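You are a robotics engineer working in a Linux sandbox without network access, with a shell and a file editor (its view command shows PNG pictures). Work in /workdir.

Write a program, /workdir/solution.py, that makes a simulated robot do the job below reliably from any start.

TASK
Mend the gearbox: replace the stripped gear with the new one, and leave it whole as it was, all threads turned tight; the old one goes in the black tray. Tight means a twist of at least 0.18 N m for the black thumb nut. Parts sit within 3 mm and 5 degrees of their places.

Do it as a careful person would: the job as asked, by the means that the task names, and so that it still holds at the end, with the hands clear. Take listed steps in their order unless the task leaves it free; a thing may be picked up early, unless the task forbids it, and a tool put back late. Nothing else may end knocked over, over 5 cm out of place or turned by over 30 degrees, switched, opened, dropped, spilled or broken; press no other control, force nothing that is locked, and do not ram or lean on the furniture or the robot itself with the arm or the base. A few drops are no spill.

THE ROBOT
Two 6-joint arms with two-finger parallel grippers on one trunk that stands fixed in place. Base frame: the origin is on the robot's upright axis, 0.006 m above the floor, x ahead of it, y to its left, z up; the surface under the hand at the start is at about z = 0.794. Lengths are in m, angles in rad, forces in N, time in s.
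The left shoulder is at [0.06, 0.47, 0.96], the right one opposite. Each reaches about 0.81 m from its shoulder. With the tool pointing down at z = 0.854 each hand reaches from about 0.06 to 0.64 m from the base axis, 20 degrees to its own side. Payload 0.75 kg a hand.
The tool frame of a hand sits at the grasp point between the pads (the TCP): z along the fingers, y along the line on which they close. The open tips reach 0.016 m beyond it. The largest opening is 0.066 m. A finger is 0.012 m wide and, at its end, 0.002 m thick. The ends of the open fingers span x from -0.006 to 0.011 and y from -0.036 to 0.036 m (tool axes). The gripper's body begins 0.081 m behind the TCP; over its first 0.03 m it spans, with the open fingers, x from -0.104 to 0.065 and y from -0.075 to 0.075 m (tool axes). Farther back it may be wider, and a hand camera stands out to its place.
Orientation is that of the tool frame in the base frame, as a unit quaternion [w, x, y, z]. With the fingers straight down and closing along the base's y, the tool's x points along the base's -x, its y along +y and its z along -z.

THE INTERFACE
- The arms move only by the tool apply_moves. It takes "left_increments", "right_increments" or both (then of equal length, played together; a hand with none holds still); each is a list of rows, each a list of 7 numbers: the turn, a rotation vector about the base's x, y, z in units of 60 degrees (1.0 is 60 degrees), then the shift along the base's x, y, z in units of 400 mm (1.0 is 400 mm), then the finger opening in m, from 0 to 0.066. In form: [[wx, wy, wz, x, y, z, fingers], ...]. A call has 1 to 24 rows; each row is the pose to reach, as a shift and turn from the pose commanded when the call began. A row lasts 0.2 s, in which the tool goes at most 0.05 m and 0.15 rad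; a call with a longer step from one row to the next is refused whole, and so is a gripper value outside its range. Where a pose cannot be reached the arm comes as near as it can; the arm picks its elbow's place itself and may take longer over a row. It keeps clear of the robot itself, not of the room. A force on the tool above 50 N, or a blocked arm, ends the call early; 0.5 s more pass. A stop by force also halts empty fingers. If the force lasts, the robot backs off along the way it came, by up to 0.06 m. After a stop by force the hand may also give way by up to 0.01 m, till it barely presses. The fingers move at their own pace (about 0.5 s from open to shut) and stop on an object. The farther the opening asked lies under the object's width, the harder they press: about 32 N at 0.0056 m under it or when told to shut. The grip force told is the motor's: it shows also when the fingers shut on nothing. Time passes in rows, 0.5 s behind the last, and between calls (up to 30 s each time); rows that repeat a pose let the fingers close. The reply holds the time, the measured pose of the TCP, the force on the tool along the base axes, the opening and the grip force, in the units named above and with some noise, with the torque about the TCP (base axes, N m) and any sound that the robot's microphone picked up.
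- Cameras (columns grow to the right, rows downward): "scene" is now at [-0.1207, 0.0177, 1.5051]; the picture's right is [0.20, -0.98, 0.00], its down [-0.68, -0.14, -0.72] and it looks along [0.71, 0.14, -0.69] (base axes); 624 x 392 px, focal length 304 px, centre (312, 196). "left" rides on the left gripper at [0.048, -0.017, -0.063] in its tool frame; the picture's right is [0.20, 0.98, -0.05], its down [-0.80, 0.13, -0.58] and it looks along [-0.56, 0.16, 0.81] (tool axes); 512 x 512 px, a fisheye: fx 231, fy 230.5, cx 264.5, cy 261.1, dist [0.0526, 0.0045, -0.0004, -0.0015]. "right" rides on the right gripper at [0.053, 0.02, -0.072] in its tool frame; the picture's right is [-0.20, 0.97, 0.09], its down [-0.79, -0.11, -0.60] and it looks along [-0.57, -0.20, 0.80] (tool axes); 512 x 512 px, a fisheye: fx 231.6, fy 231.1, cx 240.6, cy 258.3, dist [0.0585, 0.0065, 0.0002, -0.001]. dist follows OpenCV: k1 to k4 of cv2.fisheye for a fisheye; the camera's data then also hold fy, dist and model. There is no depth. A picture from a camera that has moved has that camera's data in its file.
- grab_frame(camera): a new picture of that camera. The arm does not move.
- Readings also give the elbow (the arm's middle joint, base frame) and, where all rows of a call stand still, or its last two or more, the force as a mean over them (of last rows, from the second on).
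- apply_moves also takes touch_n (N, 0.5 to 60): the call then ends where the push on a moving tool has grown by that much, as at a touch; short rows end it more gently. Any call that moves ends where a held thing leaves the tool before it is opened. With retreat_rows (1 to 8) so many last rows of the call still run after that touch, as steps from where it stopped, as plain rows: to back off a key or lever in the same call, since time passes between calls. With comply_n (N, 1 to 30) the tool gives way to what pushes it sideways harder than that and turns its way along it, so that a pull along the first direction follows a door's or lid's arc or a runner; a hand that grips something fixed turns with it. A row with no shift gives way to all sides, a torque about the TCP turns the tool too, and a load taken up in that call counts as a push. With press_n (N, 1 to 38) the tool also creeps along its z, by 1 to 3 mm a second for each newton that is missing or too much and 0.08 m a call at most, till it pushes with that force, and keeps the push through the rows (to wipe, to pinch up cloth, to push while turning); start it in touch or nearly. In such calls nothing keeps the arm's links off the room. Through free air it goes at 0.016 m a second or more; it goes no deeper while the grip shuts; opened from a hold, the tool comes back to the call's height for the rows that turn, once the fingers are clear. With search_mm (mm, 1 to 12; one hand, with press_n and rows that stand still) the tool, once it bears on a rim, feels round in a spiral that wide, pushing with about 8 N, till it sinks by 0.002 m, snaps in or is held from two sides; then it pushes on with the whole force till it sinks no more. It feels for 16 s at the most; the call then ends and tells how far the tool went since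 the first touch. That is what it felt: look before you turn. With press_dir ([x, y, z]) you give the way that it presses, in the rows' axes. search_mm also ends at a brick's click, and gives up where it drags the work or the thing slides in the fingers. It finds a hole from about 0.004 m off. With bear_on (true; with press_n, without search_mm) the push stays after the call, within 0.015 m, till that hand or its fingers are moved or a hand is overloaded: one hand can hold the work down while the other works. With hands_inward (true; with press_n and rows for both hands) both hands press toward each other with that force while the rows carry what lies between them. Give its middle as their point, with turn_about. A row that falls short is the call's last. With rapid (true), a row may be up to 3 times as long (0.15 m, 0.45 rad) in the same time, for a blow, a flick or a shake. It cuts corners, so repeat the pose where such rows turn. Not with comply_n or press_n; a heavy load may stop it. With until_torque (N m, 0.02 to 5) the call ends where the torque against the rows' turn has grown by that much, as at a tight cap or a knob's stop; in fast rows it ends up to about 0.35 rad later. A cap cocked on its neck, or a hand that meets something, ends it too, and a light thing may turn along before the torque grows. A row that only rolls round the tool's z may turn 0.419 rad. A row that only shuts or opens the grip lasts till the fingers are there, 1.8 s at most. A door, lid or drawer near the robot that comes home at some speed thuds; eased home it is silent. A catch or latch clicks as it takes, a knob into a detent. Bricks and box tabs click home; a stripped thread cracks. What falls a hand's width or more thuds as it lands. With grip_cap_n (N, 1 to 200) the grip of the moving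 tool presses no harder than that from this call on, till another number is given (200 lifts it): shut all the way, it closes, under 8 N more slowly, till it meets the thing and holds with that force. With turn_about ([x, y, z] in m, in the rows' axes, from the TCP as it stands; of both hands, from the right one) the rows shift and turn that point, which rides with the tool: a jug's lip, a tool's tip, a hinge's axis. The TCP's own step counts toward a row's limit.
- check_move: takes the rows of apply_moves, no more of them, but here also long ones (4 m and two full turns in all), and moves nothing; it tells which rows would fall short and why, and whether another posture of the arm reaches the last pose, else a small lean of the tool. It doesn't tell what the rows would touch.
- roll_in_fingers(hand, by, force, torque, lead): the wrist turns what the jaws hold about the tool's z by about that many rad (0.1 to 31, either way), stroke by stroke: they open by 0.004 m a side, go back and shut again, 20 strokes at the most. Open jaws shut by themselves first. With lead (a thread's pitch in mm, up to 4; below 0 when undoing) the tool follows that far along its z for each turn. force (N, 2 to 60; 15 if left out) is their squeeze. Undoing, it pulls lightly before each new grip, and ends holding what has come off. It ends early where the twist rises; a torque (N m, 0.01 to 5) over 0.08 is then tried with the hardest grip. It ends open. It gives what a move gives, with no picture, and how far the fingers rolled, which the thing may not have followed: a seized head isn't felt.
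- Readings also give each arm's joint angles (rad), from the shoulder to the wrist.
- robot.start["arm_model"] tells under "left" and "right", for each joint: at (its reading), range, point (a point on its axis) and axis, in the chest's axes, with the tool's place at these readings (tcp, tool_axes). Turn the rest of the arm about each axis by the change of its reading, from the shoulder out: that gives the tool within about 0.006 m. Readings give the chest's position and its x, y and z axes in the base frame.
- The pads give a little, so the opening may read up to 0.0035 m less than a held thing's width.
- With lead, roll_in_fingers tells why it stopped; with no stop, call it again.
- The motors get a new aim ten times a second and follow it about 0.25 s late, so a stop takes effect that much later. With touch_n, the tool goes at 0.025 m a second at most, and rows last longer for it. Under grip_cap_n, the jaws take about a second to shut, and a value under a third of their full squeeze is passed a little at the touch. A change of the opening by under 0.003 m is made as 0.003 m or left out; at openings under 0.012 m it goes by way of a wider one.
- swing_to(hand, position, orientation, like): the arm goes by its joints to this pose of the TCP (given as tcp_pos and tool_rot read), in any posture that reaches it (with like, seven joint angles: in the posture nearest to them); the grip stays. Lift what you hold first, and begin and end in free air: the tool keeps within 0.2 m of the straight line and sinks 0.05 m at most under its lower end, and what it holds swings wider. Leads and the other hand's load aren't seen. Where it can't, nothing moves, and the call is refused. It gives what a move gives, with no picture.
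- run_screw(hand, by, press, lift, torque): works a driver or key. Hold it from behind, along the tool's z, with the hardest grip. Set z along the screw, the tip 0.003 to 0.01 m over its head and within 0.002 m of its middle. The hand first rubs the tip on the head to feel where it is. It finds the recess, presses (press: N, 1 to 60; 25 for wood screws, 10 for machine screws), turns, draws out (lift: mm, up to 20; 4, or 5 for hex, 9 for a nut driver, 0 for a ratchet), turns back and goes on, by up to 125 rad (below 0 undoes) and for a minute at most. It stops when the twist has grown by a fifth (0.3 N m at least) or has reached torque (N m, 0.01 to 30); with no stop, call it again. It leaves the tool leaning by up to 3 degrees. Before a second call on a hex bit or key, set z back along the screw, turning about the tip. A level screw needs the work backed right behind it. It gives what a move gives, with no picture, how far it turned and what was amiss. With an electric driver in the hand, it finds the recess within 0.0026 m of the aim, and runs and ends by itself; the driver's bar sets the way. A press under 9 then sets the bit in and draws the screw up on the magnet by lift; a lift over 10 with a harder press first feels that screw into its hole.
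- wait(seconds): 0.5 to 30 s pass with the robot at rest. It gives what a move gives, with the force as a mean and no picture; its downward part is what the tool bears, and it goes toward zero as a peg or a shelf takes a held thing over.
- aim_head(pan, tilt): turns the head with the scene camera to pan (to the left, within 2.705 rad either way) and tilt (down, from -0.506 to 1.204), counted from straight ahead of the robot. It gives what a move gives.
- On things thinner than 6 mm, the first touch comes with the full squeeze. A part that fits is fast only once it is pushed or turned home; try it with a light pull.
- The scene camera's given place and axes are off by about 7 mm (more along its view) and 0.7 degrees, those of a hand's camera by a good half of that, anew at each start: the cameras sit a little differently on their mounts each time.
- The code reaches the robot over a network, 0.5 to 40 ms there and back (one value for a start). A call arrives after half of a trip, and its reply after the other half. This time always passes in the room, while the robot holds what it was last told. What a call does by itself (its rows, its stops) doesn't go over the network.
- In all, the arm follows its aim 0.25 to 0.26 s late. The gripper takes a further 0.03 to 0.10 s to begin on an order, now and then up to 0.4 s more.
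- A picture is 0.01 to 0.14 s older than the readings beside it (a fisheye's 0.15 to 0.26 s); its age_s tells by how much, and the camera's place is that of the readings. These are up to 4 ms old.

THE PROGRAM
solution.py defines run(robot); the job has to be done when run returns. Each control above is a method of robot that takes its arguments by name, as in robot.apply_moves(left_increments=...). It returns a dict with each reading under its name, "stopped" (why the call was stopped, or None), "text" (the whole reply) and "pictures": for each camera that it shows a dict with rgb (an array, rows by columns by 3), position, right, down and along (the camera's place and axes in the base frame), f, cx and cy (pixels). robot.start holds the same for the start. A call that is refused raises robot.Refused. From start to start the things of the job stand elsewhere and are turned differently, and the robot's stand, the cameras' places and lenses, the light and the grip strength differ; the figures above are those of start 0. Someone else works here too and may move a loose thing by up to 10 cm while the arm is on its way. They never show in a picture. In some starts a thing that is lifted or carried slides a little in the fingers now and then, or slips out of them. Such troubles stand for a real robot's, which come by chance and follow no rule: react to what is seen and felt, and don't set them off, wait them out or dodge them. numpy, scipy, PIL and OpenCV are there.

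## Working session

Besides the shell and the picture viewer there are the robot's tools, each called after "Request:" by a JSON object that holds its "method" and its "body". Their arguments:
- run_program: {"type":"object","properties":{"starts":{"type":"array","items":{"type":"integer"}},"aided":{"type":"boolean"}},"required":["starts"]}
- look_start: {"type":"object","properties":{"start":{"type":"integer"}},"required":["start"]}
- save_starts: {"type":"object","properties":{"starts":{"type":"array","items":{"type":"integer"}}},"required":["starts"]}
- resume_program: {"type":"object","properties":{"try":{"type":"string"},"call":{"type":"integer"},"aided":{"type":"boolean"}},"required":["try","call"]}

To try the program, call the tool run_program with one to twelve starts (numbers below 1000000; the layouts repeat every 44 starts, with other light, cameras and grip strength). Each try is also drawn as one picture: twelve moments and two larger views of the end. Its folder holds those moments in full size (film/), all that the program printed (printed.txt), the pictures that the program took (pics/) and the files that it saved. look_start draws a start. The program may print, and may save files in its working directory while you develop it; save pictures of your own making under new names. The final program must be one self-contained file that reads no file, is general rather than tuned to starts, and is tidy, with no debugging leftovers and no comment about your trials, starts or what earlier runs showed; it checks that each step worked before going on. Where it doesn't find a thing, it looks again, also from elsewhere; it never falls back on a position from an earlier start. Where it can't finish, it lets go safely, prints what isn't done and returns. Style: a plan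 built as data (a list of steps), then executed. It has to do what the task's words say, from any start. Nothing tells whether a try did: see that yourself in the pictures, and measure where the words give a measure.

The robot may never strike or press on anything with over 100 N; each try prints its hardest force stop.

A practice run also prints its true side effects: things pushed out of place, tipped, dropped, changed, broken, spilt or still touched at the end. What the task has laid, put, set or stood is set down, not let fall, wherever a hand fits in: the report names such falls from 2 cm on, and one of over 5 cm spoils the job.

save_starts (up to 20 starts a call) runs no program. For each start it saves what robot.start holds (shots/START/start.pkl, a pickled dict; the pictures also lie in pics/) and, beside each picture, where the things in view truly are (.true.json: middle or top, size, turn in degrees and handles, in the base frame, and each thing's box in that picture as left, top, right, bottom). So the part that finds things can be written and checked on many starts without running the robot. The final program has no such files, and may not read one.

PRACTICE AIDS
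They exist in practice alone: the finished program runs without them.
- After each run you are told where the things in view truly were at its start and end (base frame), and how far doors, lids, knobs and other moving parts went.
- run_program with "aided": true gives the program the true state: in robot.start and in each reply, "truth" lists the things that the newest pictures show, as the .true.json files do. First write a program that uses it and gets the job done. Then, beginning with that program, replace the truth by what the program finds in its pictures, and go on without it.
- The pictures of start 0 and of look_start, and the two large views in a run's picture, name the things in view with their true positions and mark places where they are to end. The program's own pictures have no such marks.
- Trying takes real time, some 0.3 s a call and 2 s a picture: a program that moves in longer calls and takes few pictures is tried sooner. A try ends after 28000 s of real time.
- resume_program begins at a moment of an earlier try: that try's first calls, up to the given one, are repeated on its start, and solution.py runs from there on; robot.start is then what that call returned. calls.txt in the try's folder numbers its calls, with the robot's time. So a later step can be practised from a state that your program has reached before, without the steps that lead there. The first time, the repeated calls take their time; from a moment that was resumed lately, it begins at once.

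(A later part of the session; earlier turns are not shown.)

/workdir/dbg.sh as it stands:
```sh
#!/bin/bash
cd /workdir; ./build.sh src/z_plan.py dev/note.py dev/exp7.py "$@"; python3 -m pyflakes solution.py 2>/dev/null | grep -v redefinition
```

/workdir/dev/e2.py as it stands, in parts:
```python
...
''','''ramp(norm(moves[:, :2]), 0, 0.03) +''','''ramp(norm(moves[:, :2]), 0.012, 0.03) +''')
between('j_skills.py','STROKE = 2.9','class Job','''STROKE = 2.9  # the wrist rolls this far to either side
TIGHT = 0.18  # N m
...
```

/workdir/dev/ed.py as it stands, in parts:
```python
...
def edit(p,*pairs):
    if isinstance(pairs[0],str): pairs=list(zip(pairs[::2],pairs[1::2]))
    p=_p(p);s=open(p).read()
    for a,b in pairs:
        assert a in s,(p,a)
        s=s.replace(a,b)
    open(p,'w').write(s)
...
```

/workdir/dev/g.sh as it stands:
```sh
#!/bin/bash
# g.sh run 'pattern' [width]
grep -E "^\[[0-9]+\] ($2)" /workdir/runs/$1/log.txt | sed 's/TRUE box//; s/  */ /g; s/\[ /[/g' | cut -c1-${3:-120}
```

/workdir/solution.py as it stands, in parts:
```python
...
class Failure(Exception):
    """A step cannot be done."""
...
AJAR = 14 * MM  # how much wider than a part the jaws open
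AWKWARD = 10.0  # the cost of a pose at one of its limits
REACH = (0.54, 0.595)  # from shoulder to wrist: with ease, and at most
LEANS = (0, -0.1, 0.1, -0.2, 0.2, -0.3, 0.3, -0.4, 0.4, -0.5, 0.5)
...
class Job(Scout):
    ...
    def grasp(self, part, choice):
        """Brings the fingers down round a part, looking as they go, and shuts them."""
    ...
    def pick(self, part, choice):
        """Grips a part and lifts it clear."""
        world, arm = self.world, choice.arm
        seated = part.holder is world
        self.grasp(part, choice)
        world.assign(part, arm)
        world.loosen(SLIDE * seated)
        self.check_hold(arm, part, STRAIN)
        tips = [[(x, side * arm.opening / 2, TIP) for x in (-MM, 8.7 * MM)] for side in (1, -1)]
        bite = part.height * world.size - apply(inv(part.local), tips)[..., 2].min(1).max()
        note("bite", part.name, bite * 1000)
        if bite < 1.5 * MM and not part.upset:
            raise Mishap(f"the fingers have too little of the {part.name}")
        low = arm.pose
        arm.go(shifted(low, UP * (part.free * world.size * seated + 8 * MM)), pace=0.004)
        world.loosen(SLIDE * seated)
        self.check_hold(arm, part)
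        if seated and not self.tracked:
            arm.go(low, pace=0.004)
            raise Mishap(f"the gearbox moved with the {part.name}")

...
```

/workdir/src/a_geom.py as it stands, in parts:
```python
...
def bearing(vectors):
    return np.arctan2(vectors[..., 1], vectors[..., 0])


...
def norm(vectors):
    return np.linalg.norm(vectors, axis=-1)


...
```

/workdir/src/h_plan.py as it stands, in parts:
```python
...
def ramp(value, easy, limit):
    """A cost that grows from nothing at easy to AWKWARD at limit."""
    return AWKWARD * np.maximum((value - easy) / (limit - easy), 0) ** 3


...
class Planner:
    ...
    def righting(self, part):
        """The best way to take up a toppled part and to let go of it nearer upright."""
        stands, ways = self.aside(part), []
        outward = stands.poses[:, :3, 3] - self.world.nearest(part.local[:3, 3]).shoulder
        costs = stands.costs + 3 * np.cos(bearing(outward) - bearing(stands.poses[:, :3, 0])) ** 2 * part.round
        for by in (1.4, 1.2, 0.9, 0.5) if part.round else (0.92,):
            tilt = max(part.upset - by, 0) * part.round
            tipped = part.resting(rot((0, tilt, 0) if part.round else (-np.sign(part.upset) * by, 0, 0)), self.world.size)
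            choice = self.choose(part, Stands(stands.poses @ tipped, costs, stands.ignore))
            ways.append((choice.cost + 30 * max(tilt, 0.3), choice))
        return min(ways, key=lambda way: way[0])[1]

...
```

```bash
cd /workdir && cat src/f_world.py
```

```text
# ---------------------------------------------------------------- what is where

PLAY = np.repeat([0.4 * MM, 0.004], 3)  # how far a free hand strays from its calibrated pose
STRAIN = np.repeat([1.5 * MM, 0.02], 3)  # the same for a hand that touches the gearbox
SLIDE = np.array([3 * MM, 3 * MM, 0, 0.04])  # how far a touch may move the gearbox
SWING = 0.1  # how far a nut may take it round
ADRIFT = np.array([0.05, 0.05, 0, 1.5])  # how far it may be off when it is sought
CLOSE, NEAR, FAR = (3, 2, 2), (7, 4, 2, 2), (22, 14, 9, 5, 3, 2)  # pixels within which edges are sought, round by round
THREADED = np.array([0.4 * MM, 0.4 * MM, 3 * MM, 0.01, 0.01, 1e-4])  # how far a part may be off on a stud or shaft
TUMBLED = np.array([4 * MM, 4 * MM, 5 * MM, 0.15, 0.15, 0.15])  # how far a guess at a fallen part may be off
RICH = 0.15  # how much an attitude is favoured for showing more edges
WORK_MIDDLE, WORK_RADIUS = (0.45, 0.0), 0.45  # the stretch of bench that the arms reach
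FAIR, GOOD, SURE = 0.42, 0.6, 0.7  # the share of an outline that shows a thing: where expected, nearby, anywhere
BULK = [(0, (89, 41), 13), (0, (76, 31), 66), (89, (13, 15), 46)]  # the gearbox as blocks: x, halves, top
BASE_PATCH = ("grey", (0, 0, 10), (89, 41))
CLOSED_PATCHES = [BASE_PATCH, ("red", (0, 0, 52), (76, 29)), *[("black", (*stud, 64), (12, 12)) for stud in STUDS]]
OPEN_PATCHES = [BASE_PATCH, ("blue", (*SHAFTS[0], 22), (20, 20))]


class Part:
    """A loose thing. Its holder is None on the table, the world in the gearbox, or an arm."""

    def __init__(self, name, solids, patches, height, seat=(0, 0, 0), free=0, grip=(0, 0, 0), width=0, slack=None):
        self.name, self.solids, self.patches = name, solids, patches
        self.half, self.height = np.array(patches[0][2]) * MM, height * MM
        self.round = self.half[0] == self.half[1]
        self.seat = level(np.array(seat) * MM)
        self.free = free * MM  # the lift that frees it from its seat
        self.grip, self.neck = np.array(grip) * MM, width * MM  # where the fingertips go, and how far apart
        self.slack = slack  # how loosely it sits in its seat
        self.doubt = slack if name == "rod" else np.maximum(slack or 0, THREADED)  # how far it may be off there
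        self.holder, self.local = None, None
        self.booked = None  # the place on the table that is kept for it
        self.upset = 0.0  # how far it has toppled: about its y if it is round, else about its x
        self.waist = solids[0].middle * UP
        self.corners = np.vstack([solid.ends[:, 0] for solid in solids] + [solid.ends[:, 1] for solid in solids])

    @property
    def width(self):
        """Its width between the fingers; once toppled, it is taken by its waist."""
        return 2 * self.half[1] if self.upset else self.neck

    def lay(self, pose):
        """Notes that it lies loose at this pose."""
        axis = pose[:3, 2 if self.round else 0]
        tilt = np.arccos(axis[2]) if self.round else -np.arcsin(axis[2])
        turn = rot(UP * bearing(axis)) @ rot((0, tilt * (abs(tilt) > 0.08), 0))
        if self.height < self.half[1] / 4 and tilt_of(pose) > 0.08:
            turn = pose[:3, :3]
        self.holder, self.local = None, frame(turn, apply(pose, self.waist) - turn @ self.waist)
        self.upset = tilt * (self.round and tilt > 0.3)

    def lowest(self, pose, size):
        return apply(pose, self.corners * size)[:, 2].min()

    def resting(self, attitude, size):
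        """Its pose when it touches the plane z = 0 in this attitude."""
        return frame(attitude, -UP * self.lowest(frame(attitude), size) * (attitude is not None))

    def attitudes(self, pose):
        """Ways in which the part may lie, with its waist where that of pose is."""
        if self.round:
            turns = [rot(UP * yaw) @ rot((0, tilt, 0)) for tilt in np.linspace(0, np.pi, 5)
                     for yaw in np.arange(10 if np.sin(tilt) > 0.1 else 1) * np.pi / 5]
        else:
            turns = [rot(UP * (yaw_of(pose) + flip)) @ rot((roll, pitch, 0))
                     for roll in (0, -0.4, 0.4, -0.8, 0.8) for pitch in (0, -0.3, 0.3) for flip in (0, np.pi)]
        return [frame(turn, apply(pose, self.waist) - turn @ self.waist) for turn in turns]


def gear_part(name, paint, pinion, seat):
    patches = [(paint, (0, 0, 6), (20, 20)), ("hole", (0, 0, 18), (2.3, 2.3))]
    return Part(name, gear(pinion, paint), patches, 18, seat, 46 - seat[2], (0, 0, 9), 2 * pinion)


class World:
    """The gearbox's pose and size and the arms' errors, estimated together, and where the parts are."""

    def __init__(self, robot):
        self.state = np.r_[0.4, 0.0, 0.8, 0.0, 1.0, np.zeros(36)]
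        self.covariance = np.diag(np.r_[0.02, 0.02, 0.015, 0.1, 0.05, np.zeros(36)] ** 2)
        self.slots = {}
        for side, first in (("left", 5), ("right", 23)):
            arm = Arm(robot, side, self.state[first:first + 18])
            self.slots[arm] = np.arange(first, first + 18)
            offsets = np.linalg.inv(np.eye(6) / 0.06 ** 2 + arm.jacobian[:3].T @ arm.jacobian[:3] / 0.006 ** 2)
            self.covariance[first:first + 12, first:first + 12] = block_diag(
                offsets, np.diag(np.repeat([0.6 * MM, 0.008], 3) ** 2))
        self.arms = list(self.slots)
        self.nuts = [Part(f"{name} nut", NUT, [("black", (0, 0, 11), (12.5, 12.5))], 14, (*stud, 52), 7, (0, 0, 5.5), 25)
                     for name, stud in zip(("first", "second"), STUDS)]
        self.cover = Part("cover", COVER, [("red", (0, 0, 5), (76, 29))], 5, (0, 0, 47), 12, (0, 0, -2.5), 58,
                          [0.7 * MM, 0.7 * MM, 0.1 * MM, 0.002, 0.002, 0.01])
        self.rod = Part("rod", ROD, [("orange", (-3, 0, 9), (46, 5)), ("black", (43, 0, 9), (3, 5))], 11,
                        (55.5, -9.6, 35), 11, (27, 0, 3), 10, [3 * MM, 0.5 * MM, 0.2 * MM, 0.01, 0.01, 0.02])
        self.green = gear_part("green gear", "green", 9.95, (*SHAFTS[2], 28))
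        self.old = gear_part("stripped gear", "ivory", 7.9, (*SHAFTS[1], 21))
        self.new = gear_part("new gear", "ivory", 7.9, (*SHAFTS[1], 21))
        self.bin = Part("black tray", BLACK_TRAY, [("charcoal", (0, 0, 18), (48.5, 48.4))], 23)
        self.spares = Part("white tray", WHITE_TRAY, [("white", (0, 0, 7), (48.5, 48.4))], 10)
        self.case = Part("gearbox", BODY, CLOSED_PATCHES, 52, grip=(0, 0, 43), width=58)
        for part in (self.case, *self.nuts, self.cover, self.rod, self.green, self.old):
            part.holder, part.local = self, part.seat
        self.trays = [self.bin, self.spares]
        self.parts = [*self.nuts, self.cover, self.rod, self.green, self.old, self.new]

    @property
    def box(self):
        return level(self.state[:3], self.state[3])

    @property
    def table(self):
        return self.state[2]

    @property
    def size(self):
        return self.state[4]

    def nearest(self, position):
        return min(self.arms, key=lambda arm: norm(arm.shoulder - position))

    def scale(self, part):
        return 1.0 if part in self.trays else self.size

    def seat(self, part):
        return self.box @ sized(part.seat, self.size)

    def pose(self, part):
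        if part.holder is self:
            return self.box @ sized(part.local, self.size)
        return part.holder.pose @ part.local if part.holder else part.local

    def assign(self, part, holder, pose=None):
        """Notes what holds a part, and its pose if that is new."""
        pose = self.pose(part) if pose is None else pose
        if holder is self:
            pose = sized(inv(self.box) @ pose, 1 / self.size)
        elif holder:
            pose = inv(holder.pose) @ pose
        part.holder, part.local = holder, pose

    def room(self, points, ignore=()):
        """How far points are from the gearbox and from the things on the table."""
        blocks = [(part.local, part.half * self.scale(part) / self.size, part.height) for part in self.parts + self.trays
                  if part.holder is None and part.local is not None and part not in ignore]
        blocks += [(part.booked, part.half, 0) for part in self.parts if part.booked is not None and part not in ignore]
        if self not in ignore:
            blocks += [(self.box @ level((x * MM * self.size, 0, 0)), np.array(half) * MM, top * MM)
                       for x, half, top in BULK]
        room = np.full(points.shape[:-1], 1.0)
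        for pose, half, top in blocks:
            local = apply(inv(pose), points)
            room = np.minimum(room, np.maximum(outside(local, half * self.size), local[..., 2] - top * self.size))
        return room

    def nooks(self, points):
        """How far points are from the single pieces of the gearbox."""
        room = np.full(points.shape[:-1], 1.0)
        for part in [part for part in (self.case, *self.parts) if part.holder is self]:
            local = apply(inv(self.pose(part)), points) / self.size
            for solid in part.solids:
                room = np.minimum(room, (local @ solid.planes[:, :3].T + solid.planes[:, 3]).max(-1))
        return room

    def suggest(self, view, part):
        """Poses, best first, at which an overview seems to show a part."""
        pieces = [(part.solids, np.eye(4))]
        if part is self.case:
            pieces += [(p.solids, p.local) for p in (self.cover, self.rod) if p.holder is self]
        guesses = likely_poses(view, view.pose, self.patches(part), np.r_[WORK_MIDDLE, self.table], WORK_RADIUS,
                               self.scale(part))
        guesses = [guess for guess in guesses if self.vacant(part, guess)]
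        ranked = []
        for rank, guess in enumerate(guesses[:6]):
            for flip in (0, np.pi)[:len(pieces)]:
                def pose(x, origin=guess @ level((0, 0, 0), flip)):
                    return origin @ level((x[0], x[1], 0), x[2])

                def scene(x):
                    whole = scaled(inv(view.pose) @ pose(x), self.scale(part) + x[3])
                    return [(view, [(solids, whole @ local) for solids, local in pieces], len(pieces))]

                fit = Fit(scene, [0.01, 0.01, 0.15, 0.04], (9, 7, 5, 3, 2) if part is self.case else (5, 3, 2))
                remote = max(norm((guess - self.box)[:2, 3]) - 0.25, 0)
                ranked.append((fit.share - 0.15 * np.sqrt(rank) - remote, pose(fit.x)))
                note("suggest", part.name, rank, fit.count, fit.share, pose(fit.x)[:2, 3] * 1000, ranked[-1][0])
        return [pose for _, pose in sorted(ranked, key=lambda pair: -pair[0])]

    def patches(self, part):
        return OPEN_PATCHES if part is self.case and self.cover.holder is not self else part.patches

    def vacant(self, part, pose):
        """Whether no other thing that could be taken for this part is known to be at pose."""
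        if part is self.case:
            return True
        if part in self.trays:
            return self.room(pose[:3, 3], (part, *self.parts)) > 0.03
        return all(norm((self.pose(other) - pose)[:3, 3]) > 1.4 * part.half[1] for other in self.parts
                   if other is not part and other.patches == part.patches and other.local is not None)

    def loosen(self, spread=SLIDE, pivot=None):
        """Allows for the gearbox having moved, and for its having swung round a pivot."""
        self.covariance[:4, :4] += np.diag(spread ** 2)
        if pivot is not None:
            swing = SWING * np.r_[np.cross(UP, self.state[:3] - pivot), 1]
            self.covariance[:4, :4] += np.outer(swing, swing)

    def fit_box(self, arm, shot, reaches, guess=None):
        """Fits the gearbox and the arm's errors to a hand picture, without taking the result over."""
        known, before = np.r_[:5, self.slots[arm]], self.state.copy()
        whiten = np.linalg.inv(np.linalg.cholesky(self.covariance[np.ix_(known, known)]))
        gain = self.covariance[:, known] @ whiten.T
        matched = [p for p in self.parts if p.holder is self and p not in self.nuts]
        loose = [p for p in matched if p.slack]
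        matched = loose if self.cover in matched else matched
        others = [p for p in self.parts if p.holder in (self, arm) and p not in matched]

        def scene(x):
            self.state[:] = before + gain @ x[:len(known)]
            eye = inv(arm.pose_at(shot.angles) @ arm.mount)
            moves = dict(zip(loose, map(nudge, x[len(known):].reshape(-1, 6))))
            things = [(BODY, scaled(eye @ self.box, self.size))]
            things += [(p.solids, scaled(eye @ self.pose(p) @ moves.get(p, np.eye(4)), self.size))
                       for p in matched + others]
            things += fingers(arm.mount, shot.opening)
            self.state[:] = before
            return [(shot.view, things, 1 + len(matched))]

        spread = np.concatenate([np.ones(len(known)), *[p.slack for p in loose]])
        start = np.zeros(len(spread))
        if guess is not None:
            start[:len(known)] = whiten[:, :4] @ gap(guess, self.box)[[0, 1, 2, 5]]
        fit = Fit(scene, spread, reaches, start)
        fit.gain, fit.surprise = gain, norm(fit.x[:len(known)])
        note("box", arm.side, reaches[0], fit.count, round(fit.share, 2), round(fit.surprise, 1), (gain @ fit.x[:len(known)])[:5] * 1000, fit=fit)
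        return fit

    def track(self, arm, shot, play=PLAY, search=False):
        """Updates all that a hand picture of the gearbox tells; False if it does not show it there."""
        slots = self.slots[arm]
        arm.play[:] = self.covariance[slots[12:]] = self.covariance[:, slots[12:]] = 0
        self.covariance[slots, slots] += np.r_[np.full(6, 2e-4), np.zeros(6), play] ** 2
        before = self.covariance.copy()
        self.loosen(ADRIFT * search)
        fits = [self.fit_box(arm, shot, NEAR)]
        if search:
            guesses = self.guesses(arm, shot, self.case, self.box[:3, 3])[:1]
            guesses += [guess @ level((0, 0, 0), np.pi) for guess in guesses]
            fits += [self.fit_box(arm, shot, FAR, guess) for guess in guesses]
        elif fits[0].count > 60:
            sway = self.covariance[:4, 3] / np.sqrt(self.covariance[3, 3])
            for times in (0, 1, -1, 2, -2, 3, -3) if sway[3] > SWING else (0,):
                if fits[-1].share < 0.75:
                    guess = self.state[:4] + times * sway
                    fits.append(self.fit_box(arm, shot, FAR, level(guess[:3], guess[3])))
        fit = max(fits, key=lambda fit: fit.share - 0.005 * fit.surprise)
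        if fit.share < (GOOD if search or fit.surprise > 4 else FAIR) or fit.surprise > 12 or search and fit.count < 100:
            self.covariance = before
            return False
        count = fit.gain.shape[1]
        self.state += fit.gain @ fit.x[:count]
        self.covariance -= fit.gain @ (np.eye(count) - fit.covariance[:count, :count]) @ fit.gain.T
        return True

    def screens(self, arm, shot, part):
        """The things that may hide a part in a hand picture."""
        eye = inv(arm.pose_at(shot.angles) @ arm.mount)
        holders = [arm] if part is self.case else [arm, self]
        return [(p.solids, scaled(eye @ self.pose(p), self.size)) for p in (self.case, *self.parts)
                if p.holder in holders and p is not part] + fingers(arm.mount, shot.opening)

    def guesses(self, arm, shot, part, centre, radius=0.13):
        """Poses round centre, best first, at which a hand picture seems to show a part."""
        camera, screens = arm.pose_at(shot.angles) @ arm.mount, self.screens(arm, shot, part)

        def visible(pose):
            points = apply(inv(camera) @ pose, rim(part.half) + UP * part.height / 2)
            return np.mean(shot.view.shows(shot.view.project(points)) & ~hidden(screens, points)) > 0.6

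        poses = likely_poses(shot.view, camera, self.patches(part), centre, radius, self.scale(part), screens,
                             1.2 if part in self.trays else 0.3)
        return [pose for pose in poses if self.vacant(part, pose) and visible(pose)]

    def locate(self, arm, shots, part, guesses, spread, reaches=NEAR, enough=0.88):
        """How well hand pictures show a part near the best of the guesses, and its pose there."""
        sights = [(shot.view, inv(arm.pose_at(shot.angles) @ arm.mount), self.screens(arm, shot, part)) for shot in shots]
        tumbled, finds = spread is TUMBLED, [(0.0, 0.0, None)]
        girth = 0.1 if part is self.rod and not tumbled else 1e-6  # how much wider its shadow may make it look
        spread = np.r_[spread, girth, np.full(3 * len(shots) - 3, 0.5 * MM)]
        for guess in guesses:
            pivot = guess @ level(part.grip) if part.holder else level(apply(guess, part.waist))

            def pose(x, guess=guess, pivot=pivot):
                return pivot @ nudge(x) @ inv(pivot) @ guess

            def scene(x):
                strays, seeming = np.r_[0, 0, 0, x[7:]].reshape(-1, 3), pose(x) * [1, 1 + x[6], 1, 1]
                return [(view, [(part.solids, scaled(eye @ shifted(seeming, stray), self.scale(part))), *screens], 1)
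                        for (view, eye, screens), stray in zip(sights, strays)]

            fit = Fit(scene, spread, reaches)
            note("part", part.name, fit.count, round(fit.share, 2), fit.x * 1000, fit=fit)
            share = fit.share + 0.1 * (part in (self.green, self.old, self.new))  # teeth blur their edges
            share -= 3 * max(abs(fit.x[6]) - 0.15, 0)
            if part.holder is None:
                share -= 0.3 * np.mean([wrong_colour(view, things) for view, things, _ in scene(fit.x)])
            merit = RICH * np.log(fit.count + 1) - 0.1 * self.afloat(part, pose(fit.x)) if tumbled else 0
            finds.append((share + merit, share, pose(fit.x)))
            if share > enough:
                break
        return max(finds, key=lambda find: find[0])[1:]

    def rummage(self, arm, shot, part, centre):
        """Where round centre a hand picture shows a part lying anyhow, best first; for each place, its likely poses."""
        eye, finds = (arm.pose_at(shot.angles) @ arm.mount)[:3, 3], []
        for height in (0.002, 0.025, 0.05):
            guesses = self.guesses(arm, shot, part, np.r_[centre[:2], self.table + height], 0.16)
            for guess in [g for g in guesses if height < 0.01 or self.over_box(g[:3, 3])][:4]:
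                ray, poses = apply(guess, part.waist) - eye, part.attitudes(guess)
                drops = [part.lowest(pose, self.size) - guess[2, 3] for pose in poses]
                poses = [shifted(pose, -ray * drop / ray[2]) for pose, drop in zip(poses, drops)]
                finds.append((*self.locate(arm, [shot], part, poses, TUMBLED, (8, 5, 2), 1.1), poses))
        finds = sorted([find for find in finds if find[0] > FAIR], key=lambda find: -find[0])
        return [[guess for _, other, poses in finds if norm((other - pose)[:2, 3]) < 0.03 for guess in (other, *poses)]
                for share, pose, _ in finds if share > GOOD and self.vacant(part, pose)]

    def afloat(self, part, pose):
        """From 0 to 1: how clearly a part at pose would be off the table with nothing else to bear it."""
        if self.room(pose[:3, 3], (part,)) < part.half[0]:
            return 0.5
        return min(abs(part.lowest(pose, self.size) - self.table) / (4 * MM), 1)

    def over_box(self, points):
        """Whether any of these points is over the gearbox or close beside it."""
        return np.min(self.room(points * [1, 1, 0] + UP * self.table, self.parts + self.trays)) < 0.01

    def ripple(self, arm, shot, ys):
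        """How clearly a hand picture shows teeth along lines on top of the lying rod, these mm from its middle."""
        x = np.arange(-43, -13, 0.4)
        points = np.stack(np.broadcast_arrays(x, np.c_[ys], 10), -1) * MM * self.size
        eye = inv(arm.pose_at(shot.angles) @ arm.mount)
        colours = shot.view.sample(shot.view.project(apply(eye @ self.rod.local, points)))
        light = np.log(colours[..., :2] + 12.0).mean(2)
        waves = np.exp(2j * np.pi * x / np.c_[np.linspace(2.2, 2.7, 8)]) * np.hanning(len(x))
        return 4 * abs(waves @ (light - ndimage.gaussian_filter1d(light, 5)).T).max(0) / len(x)
```

```bash
cd /workdir/dev && cat ed.py && python3 - <<'E'
from ed import *
edit('h_plan','''        costs = stands.costs + 3 * np.cos(bearing(outward) - bearing(stands.poses[:, :3, 0])) ** 2 * part.round
''','''        spans = np.min([norm((stands.poses[:, :3, 3] - arm.shoulder)[:, :2]) for arm in self.world.arms], 0)
        costs = stands.costs + ramp(spans, 0.5, 0.58)  # it has to be taken up again
        costs += 3 * np.cos(bearing(outward) - bearing(stands.poses[:, :3, 0])) ** 2 * part.round
''')
E
export OMP_NUM_THREADS=1; time python3 e_right.py '035*'
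```

```text
import os
def _p(p): return '/workdir/'+p if os.path.exists('/workdir/'+p) else '/workdir/src/'+p+'.py'*('.' not in p)
def edit(p,*pairs):
    if isinstance(pairs[0],str): pairs=list(zip(pairs[::2],pairs[1::2]))
    p=_p(p);s=open(p).read()
    for a,b in pairs:
        assert a in s,(p,a)
        s=s.replace(a,b)
    open(p,'w').write(s)
def between(p,a,b,new):
    p=_p(p);s=open(p).read();i=s.index(a);j=s.index(b,i+1) if b else len(s)
    open(p,'w').write(s[:i]+new+s[j:])
176 | r 28 src 10 tilt 0.1 d 0.53 | r 30 src 10 tilt 0.1 d 0.49 | 3 10
177 | r 16 src 5 tilt 0.0 d 0.35 | r 16 src 5 tilt 0.0 d 0.35 | 5 19
178 | r 9 src 0 tilt 0.0 d 0.29 | r 9 src 0 tilt 0.0 d 0.29 | 5 0
179 | l 33 src 7 tilt 0.0 d 0.33 | l 32 src 7 tilt 0.0 d 0.33 | 7 5
180 | r 9 src 0 tilt 0.0 d 0.40 | r 9 src 0 tilt 0.0 d 0.40 | 1 0
181 | r 31 src 1 tilt 0.0 d 0.54 | r 29 src 1 tilt 0.0 d 0.56 | 4 1
182 | l 28 src 0 tilt 0.0 d 0.58 | l 30 src 0 tilt 0.0 d 0.58 | 1 11
183 | r 15 src 3 tilt 0.0 d 0.44 | r 15 src 3 tilt 0.0 d 0.45 | 7 2
184 | r 9 src 0 tilt 0.0 d 0.36 | r 9 src 0 tilt 0.0 d 0.36 | 0 0
185 | l 15 src 4 tilt 0.0 d 0.38 | l 17 src 4 tilt 0.0 d 0.38 | 7 6
186 | r 17 src 7 tilt 0.0 d 0.51 | r 17 src 8 tilt 0.0 d 0.51 | 6 3
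187 | l 8 src 1 tilt 0.0 d 0.40 | l 10 src 1 tilt 0.0 d 0.39 | 0 4
real	0m4.510s
user	0m8.084s
sys	0m0.226s
```

```bash
cd /workdir/dev && python3 - <<'E'
from ed import *
edit('j_skills','''        seated = part.holder is world
        self.grasp(part, choice)
''','''        seated = part.holder is world
        if choice.cost > HOPELESS:
            raise Failure(f"no hand gets safely at the {part.name}")
        self.grasp(part, choice)
''')
edit('h_plan','''AWKWARD = 10.0  # the cost of a pose at one of its limits
''','''AWKWARD, HOPELESS = 10.0, 75.0  # the cost of a pose at one of its limits, and of one far beyond
''')
E
./g.sh 035_start181 CHECK | head -12; cat exp7.py; cat exp11.py; cd ..; echo "035_start179 9" > dev/resume.txt; ./dbg.sh; ls -la solution.py
```

```text
[51] CHECKPOINT 1 call 51 t 84.9 cpu 9
[185] CHECKPOINT 2 call 185 t 255.2 cpu 16
[293] CHECKPOINT 3 call 293 t 400.8 cpu 21
[402] CHECKPOINT 4 call 402 t 558.9 cpu 42
[475] CHECKPOINT 5 call 475 t 645.4 cpu 48
[511] CHECKPOINT 6 call 511 t 689.6 cpu 49
[573] CHECKPOINT 7 call 573 t 770.2 cpu 52
[624] CHECKPOINT 8 call 624 t 831.0 cpu 54
[672] CHECKPOINT 9 call 672 t 885.6 cpu 56


def run(robot):
    robot=Spy(robot)
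    job,i=restore(robot) if robot.start['t']>0 else (Job(robot),0)
    _JOB[0]=job
    for i in range(i,len(PLAN)):
        try:perform(job,PLAN[i])
        except Failure as e:
            print('FAILED',i,e)
            with suppress(Failure,Mishap,robot.Refused):job.let_go();job.withdraw()
            return
        save(job,i+1)
    print('DONE')


def run(robot):
    robot=Spy(robot);job,i=restore_at(robot);_JOB[0]=job;w=job.world;rod=w.rod
    job.seek(rod)
    for k in range(6):
        rod.upset=-1.57;c=job.planner.righting(rod);job.pick(rod,c);job.set_right(rod,c);job.seek(rod)
        t=_T['orange pusher rod'];note('PEEK',job.rolled(rod),t['centre'],t['tilt'],t['yaw'])
    job.retrieve(rod);note('PEEK',_T['orange pusher rod']['tilt'])
    perform(job,PLAN[9])
-rw-r--r-- 1 agent agent 120051 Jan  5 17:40 solution.py
```

Request:
{"method": "resume_program", "body": {"try": "035_start179", "call": 556}}

```text
start 179: the program ran to its end; ended at 1259 s after 536 calls; force stops 0; side effects: none; picture: runs/036_start179/film.png
truly, at the start (base frame, m): gearbox middle [0.476, 0.132, 0.838], turned -62.0 degrees; blue gear middle [0.464, 0.167, 0.832], turned -62.0 degrees; new gear middle [0.511, -0.1, 0.822], turned 13.0 degrees; green gear middle [0.489, 0.12, 0.845], turned -62.0 degrees; orange pusher rod middle [0.493, 0.081, 0.849], turned -62.0 degrees; red gearbox cover middle [0.476, 0.132, 0.857], turned -62.0 degrees; black thumb nut middle [0.432, 0.178, 0.867], turned 11.0 degrees; black thumb nut middle [0.519, 0.09, 0.867], turned 46.0 degrees; stripped gear middle [0.477, 0.143, 0.839], turned -62.0 degrees; black tray top [0.496, 0.321, 0.814], turned -93.0 degrees; white spares tray middle [0.499, -0.085, 0.815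], turned -106.0 degrees; black tray middle [0.496, 0.321, 0.821], turned -93.0 degrees; gearbox leaflet middle [0.449, 0.623, 0.943], turned -90.0 degrees; dart magazine middle [0.72, -0.032, 0.824], turned -96.0 degrees; yellow pack main plug middle [0.702, 0.431, 0.817], turned 71.0 degrees; left flywheel middle [0.701, -0.286, 0.858], turned to 0.0 degrees (shut 0.0, open 360.0)
truly, at the end (base frame, m): gearbox middle [0.466, 0.138, 0.838], turned -62.0 degrees; blue gear middle [0.454, 0.173, 0.832], turned -62.0 degrees; new gear middle [0.467, 0.15, 0.839], turned -18.0 degrees; green gear middle [0.479, 0.126, 0.845], turned -66.0 degrees; orange pusher rod middle [0.483, 0.088, 0.849], turned -62.0 degrees; red gearbox cover middle [0.467, 0.138, 0.857], turned -62.0 degrees; black thumb nut middle [0.422, 0.184, 0.866], turned -179.0 degrees; black thumb nut middle [0.509, 0.096, 0.866], turned -144.0 degrees; stripped gear middle [0.502, 0.322, 0.822], turned -36.0 degrees; black tray top [0.496, 0.321, 0.814], turned -93.0 degrees; gearbox leaflet middle [0.449, 0.623, 0.943], turned -90.0 degrees
truly, parts that move: left flywheel turns from 0 (shut) to 360 (open) degrees: 0 at the start, 0 to 0 on the way, 0 at the end; upper feed lip turns from 0 (shut) to 10 (open) degrees: -0 at the start, -0 to -0 on the way, -0 at the end; rev button slides from 0 (shut) to 2 (open) mm: -0 at the start, -0 to -0 on the way, -0 at the end; right flywheel turns from 0 (shut) to 360 (open) degrees: 0 at the start, 0 to 0 on the way, 0 at the end; charger start button slides from 0 (shut) to 2 (open) mm: -0 at the start, -0 to -0 on the way, -0 at the end; charge current dial turns from 0 (shut) to 250 (open) degrees: 231.9 at the start, 231.9 to 231.9 on the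 way, 231.9 at the end
DONE
```

```bash
cd /workdir; dev/g.sh 036_start179 'MISHAP|CHECK' ; echo "035_start183 9" > dev/resume.txt; grep -n "resume.txt" dev/note.py
```

```text
[604] CHECKPOINT 10 call 604 t 743.2 cpu 4
[630] CHECKPOINT 11 call 630 t 766.3 cpu 5
[676] CHECKPOINT 12 call 676 t 814.5 cpu 9
[854] CHECKPOINT 13 call 854 t 1004.6 cpu 17
[1055] CHECKPOINT 14 call 1055 t 1213.0 cpu 24
[1084] CHECKPOINT 15 call 1084 t 1247.5 cpu 26
[1090] CHECKPOINT 16 call 1090 t 1253.6 cpu 27
[1092] CHECKPOINT 17 call 1092 t 1259.1 cpu 27
45:    """the checkpoint whose time is that of robot.start, from the run named in /workdir/dev/resume.txt"""
46:    run,i=open('/workdir/dev/resume.txt').read().split()[:2];d=pickle.load(open(f'/workdir/runs/{run}/ck{i}.pkl','rb'))
55:    """the state at picture n (third word of resume.txt); resume at call n-1"""
56:    run,i,n=open('/workdir/dev/resume.txt').read().split();now=robot.start;job,i=restore(robot);w=job.world
```

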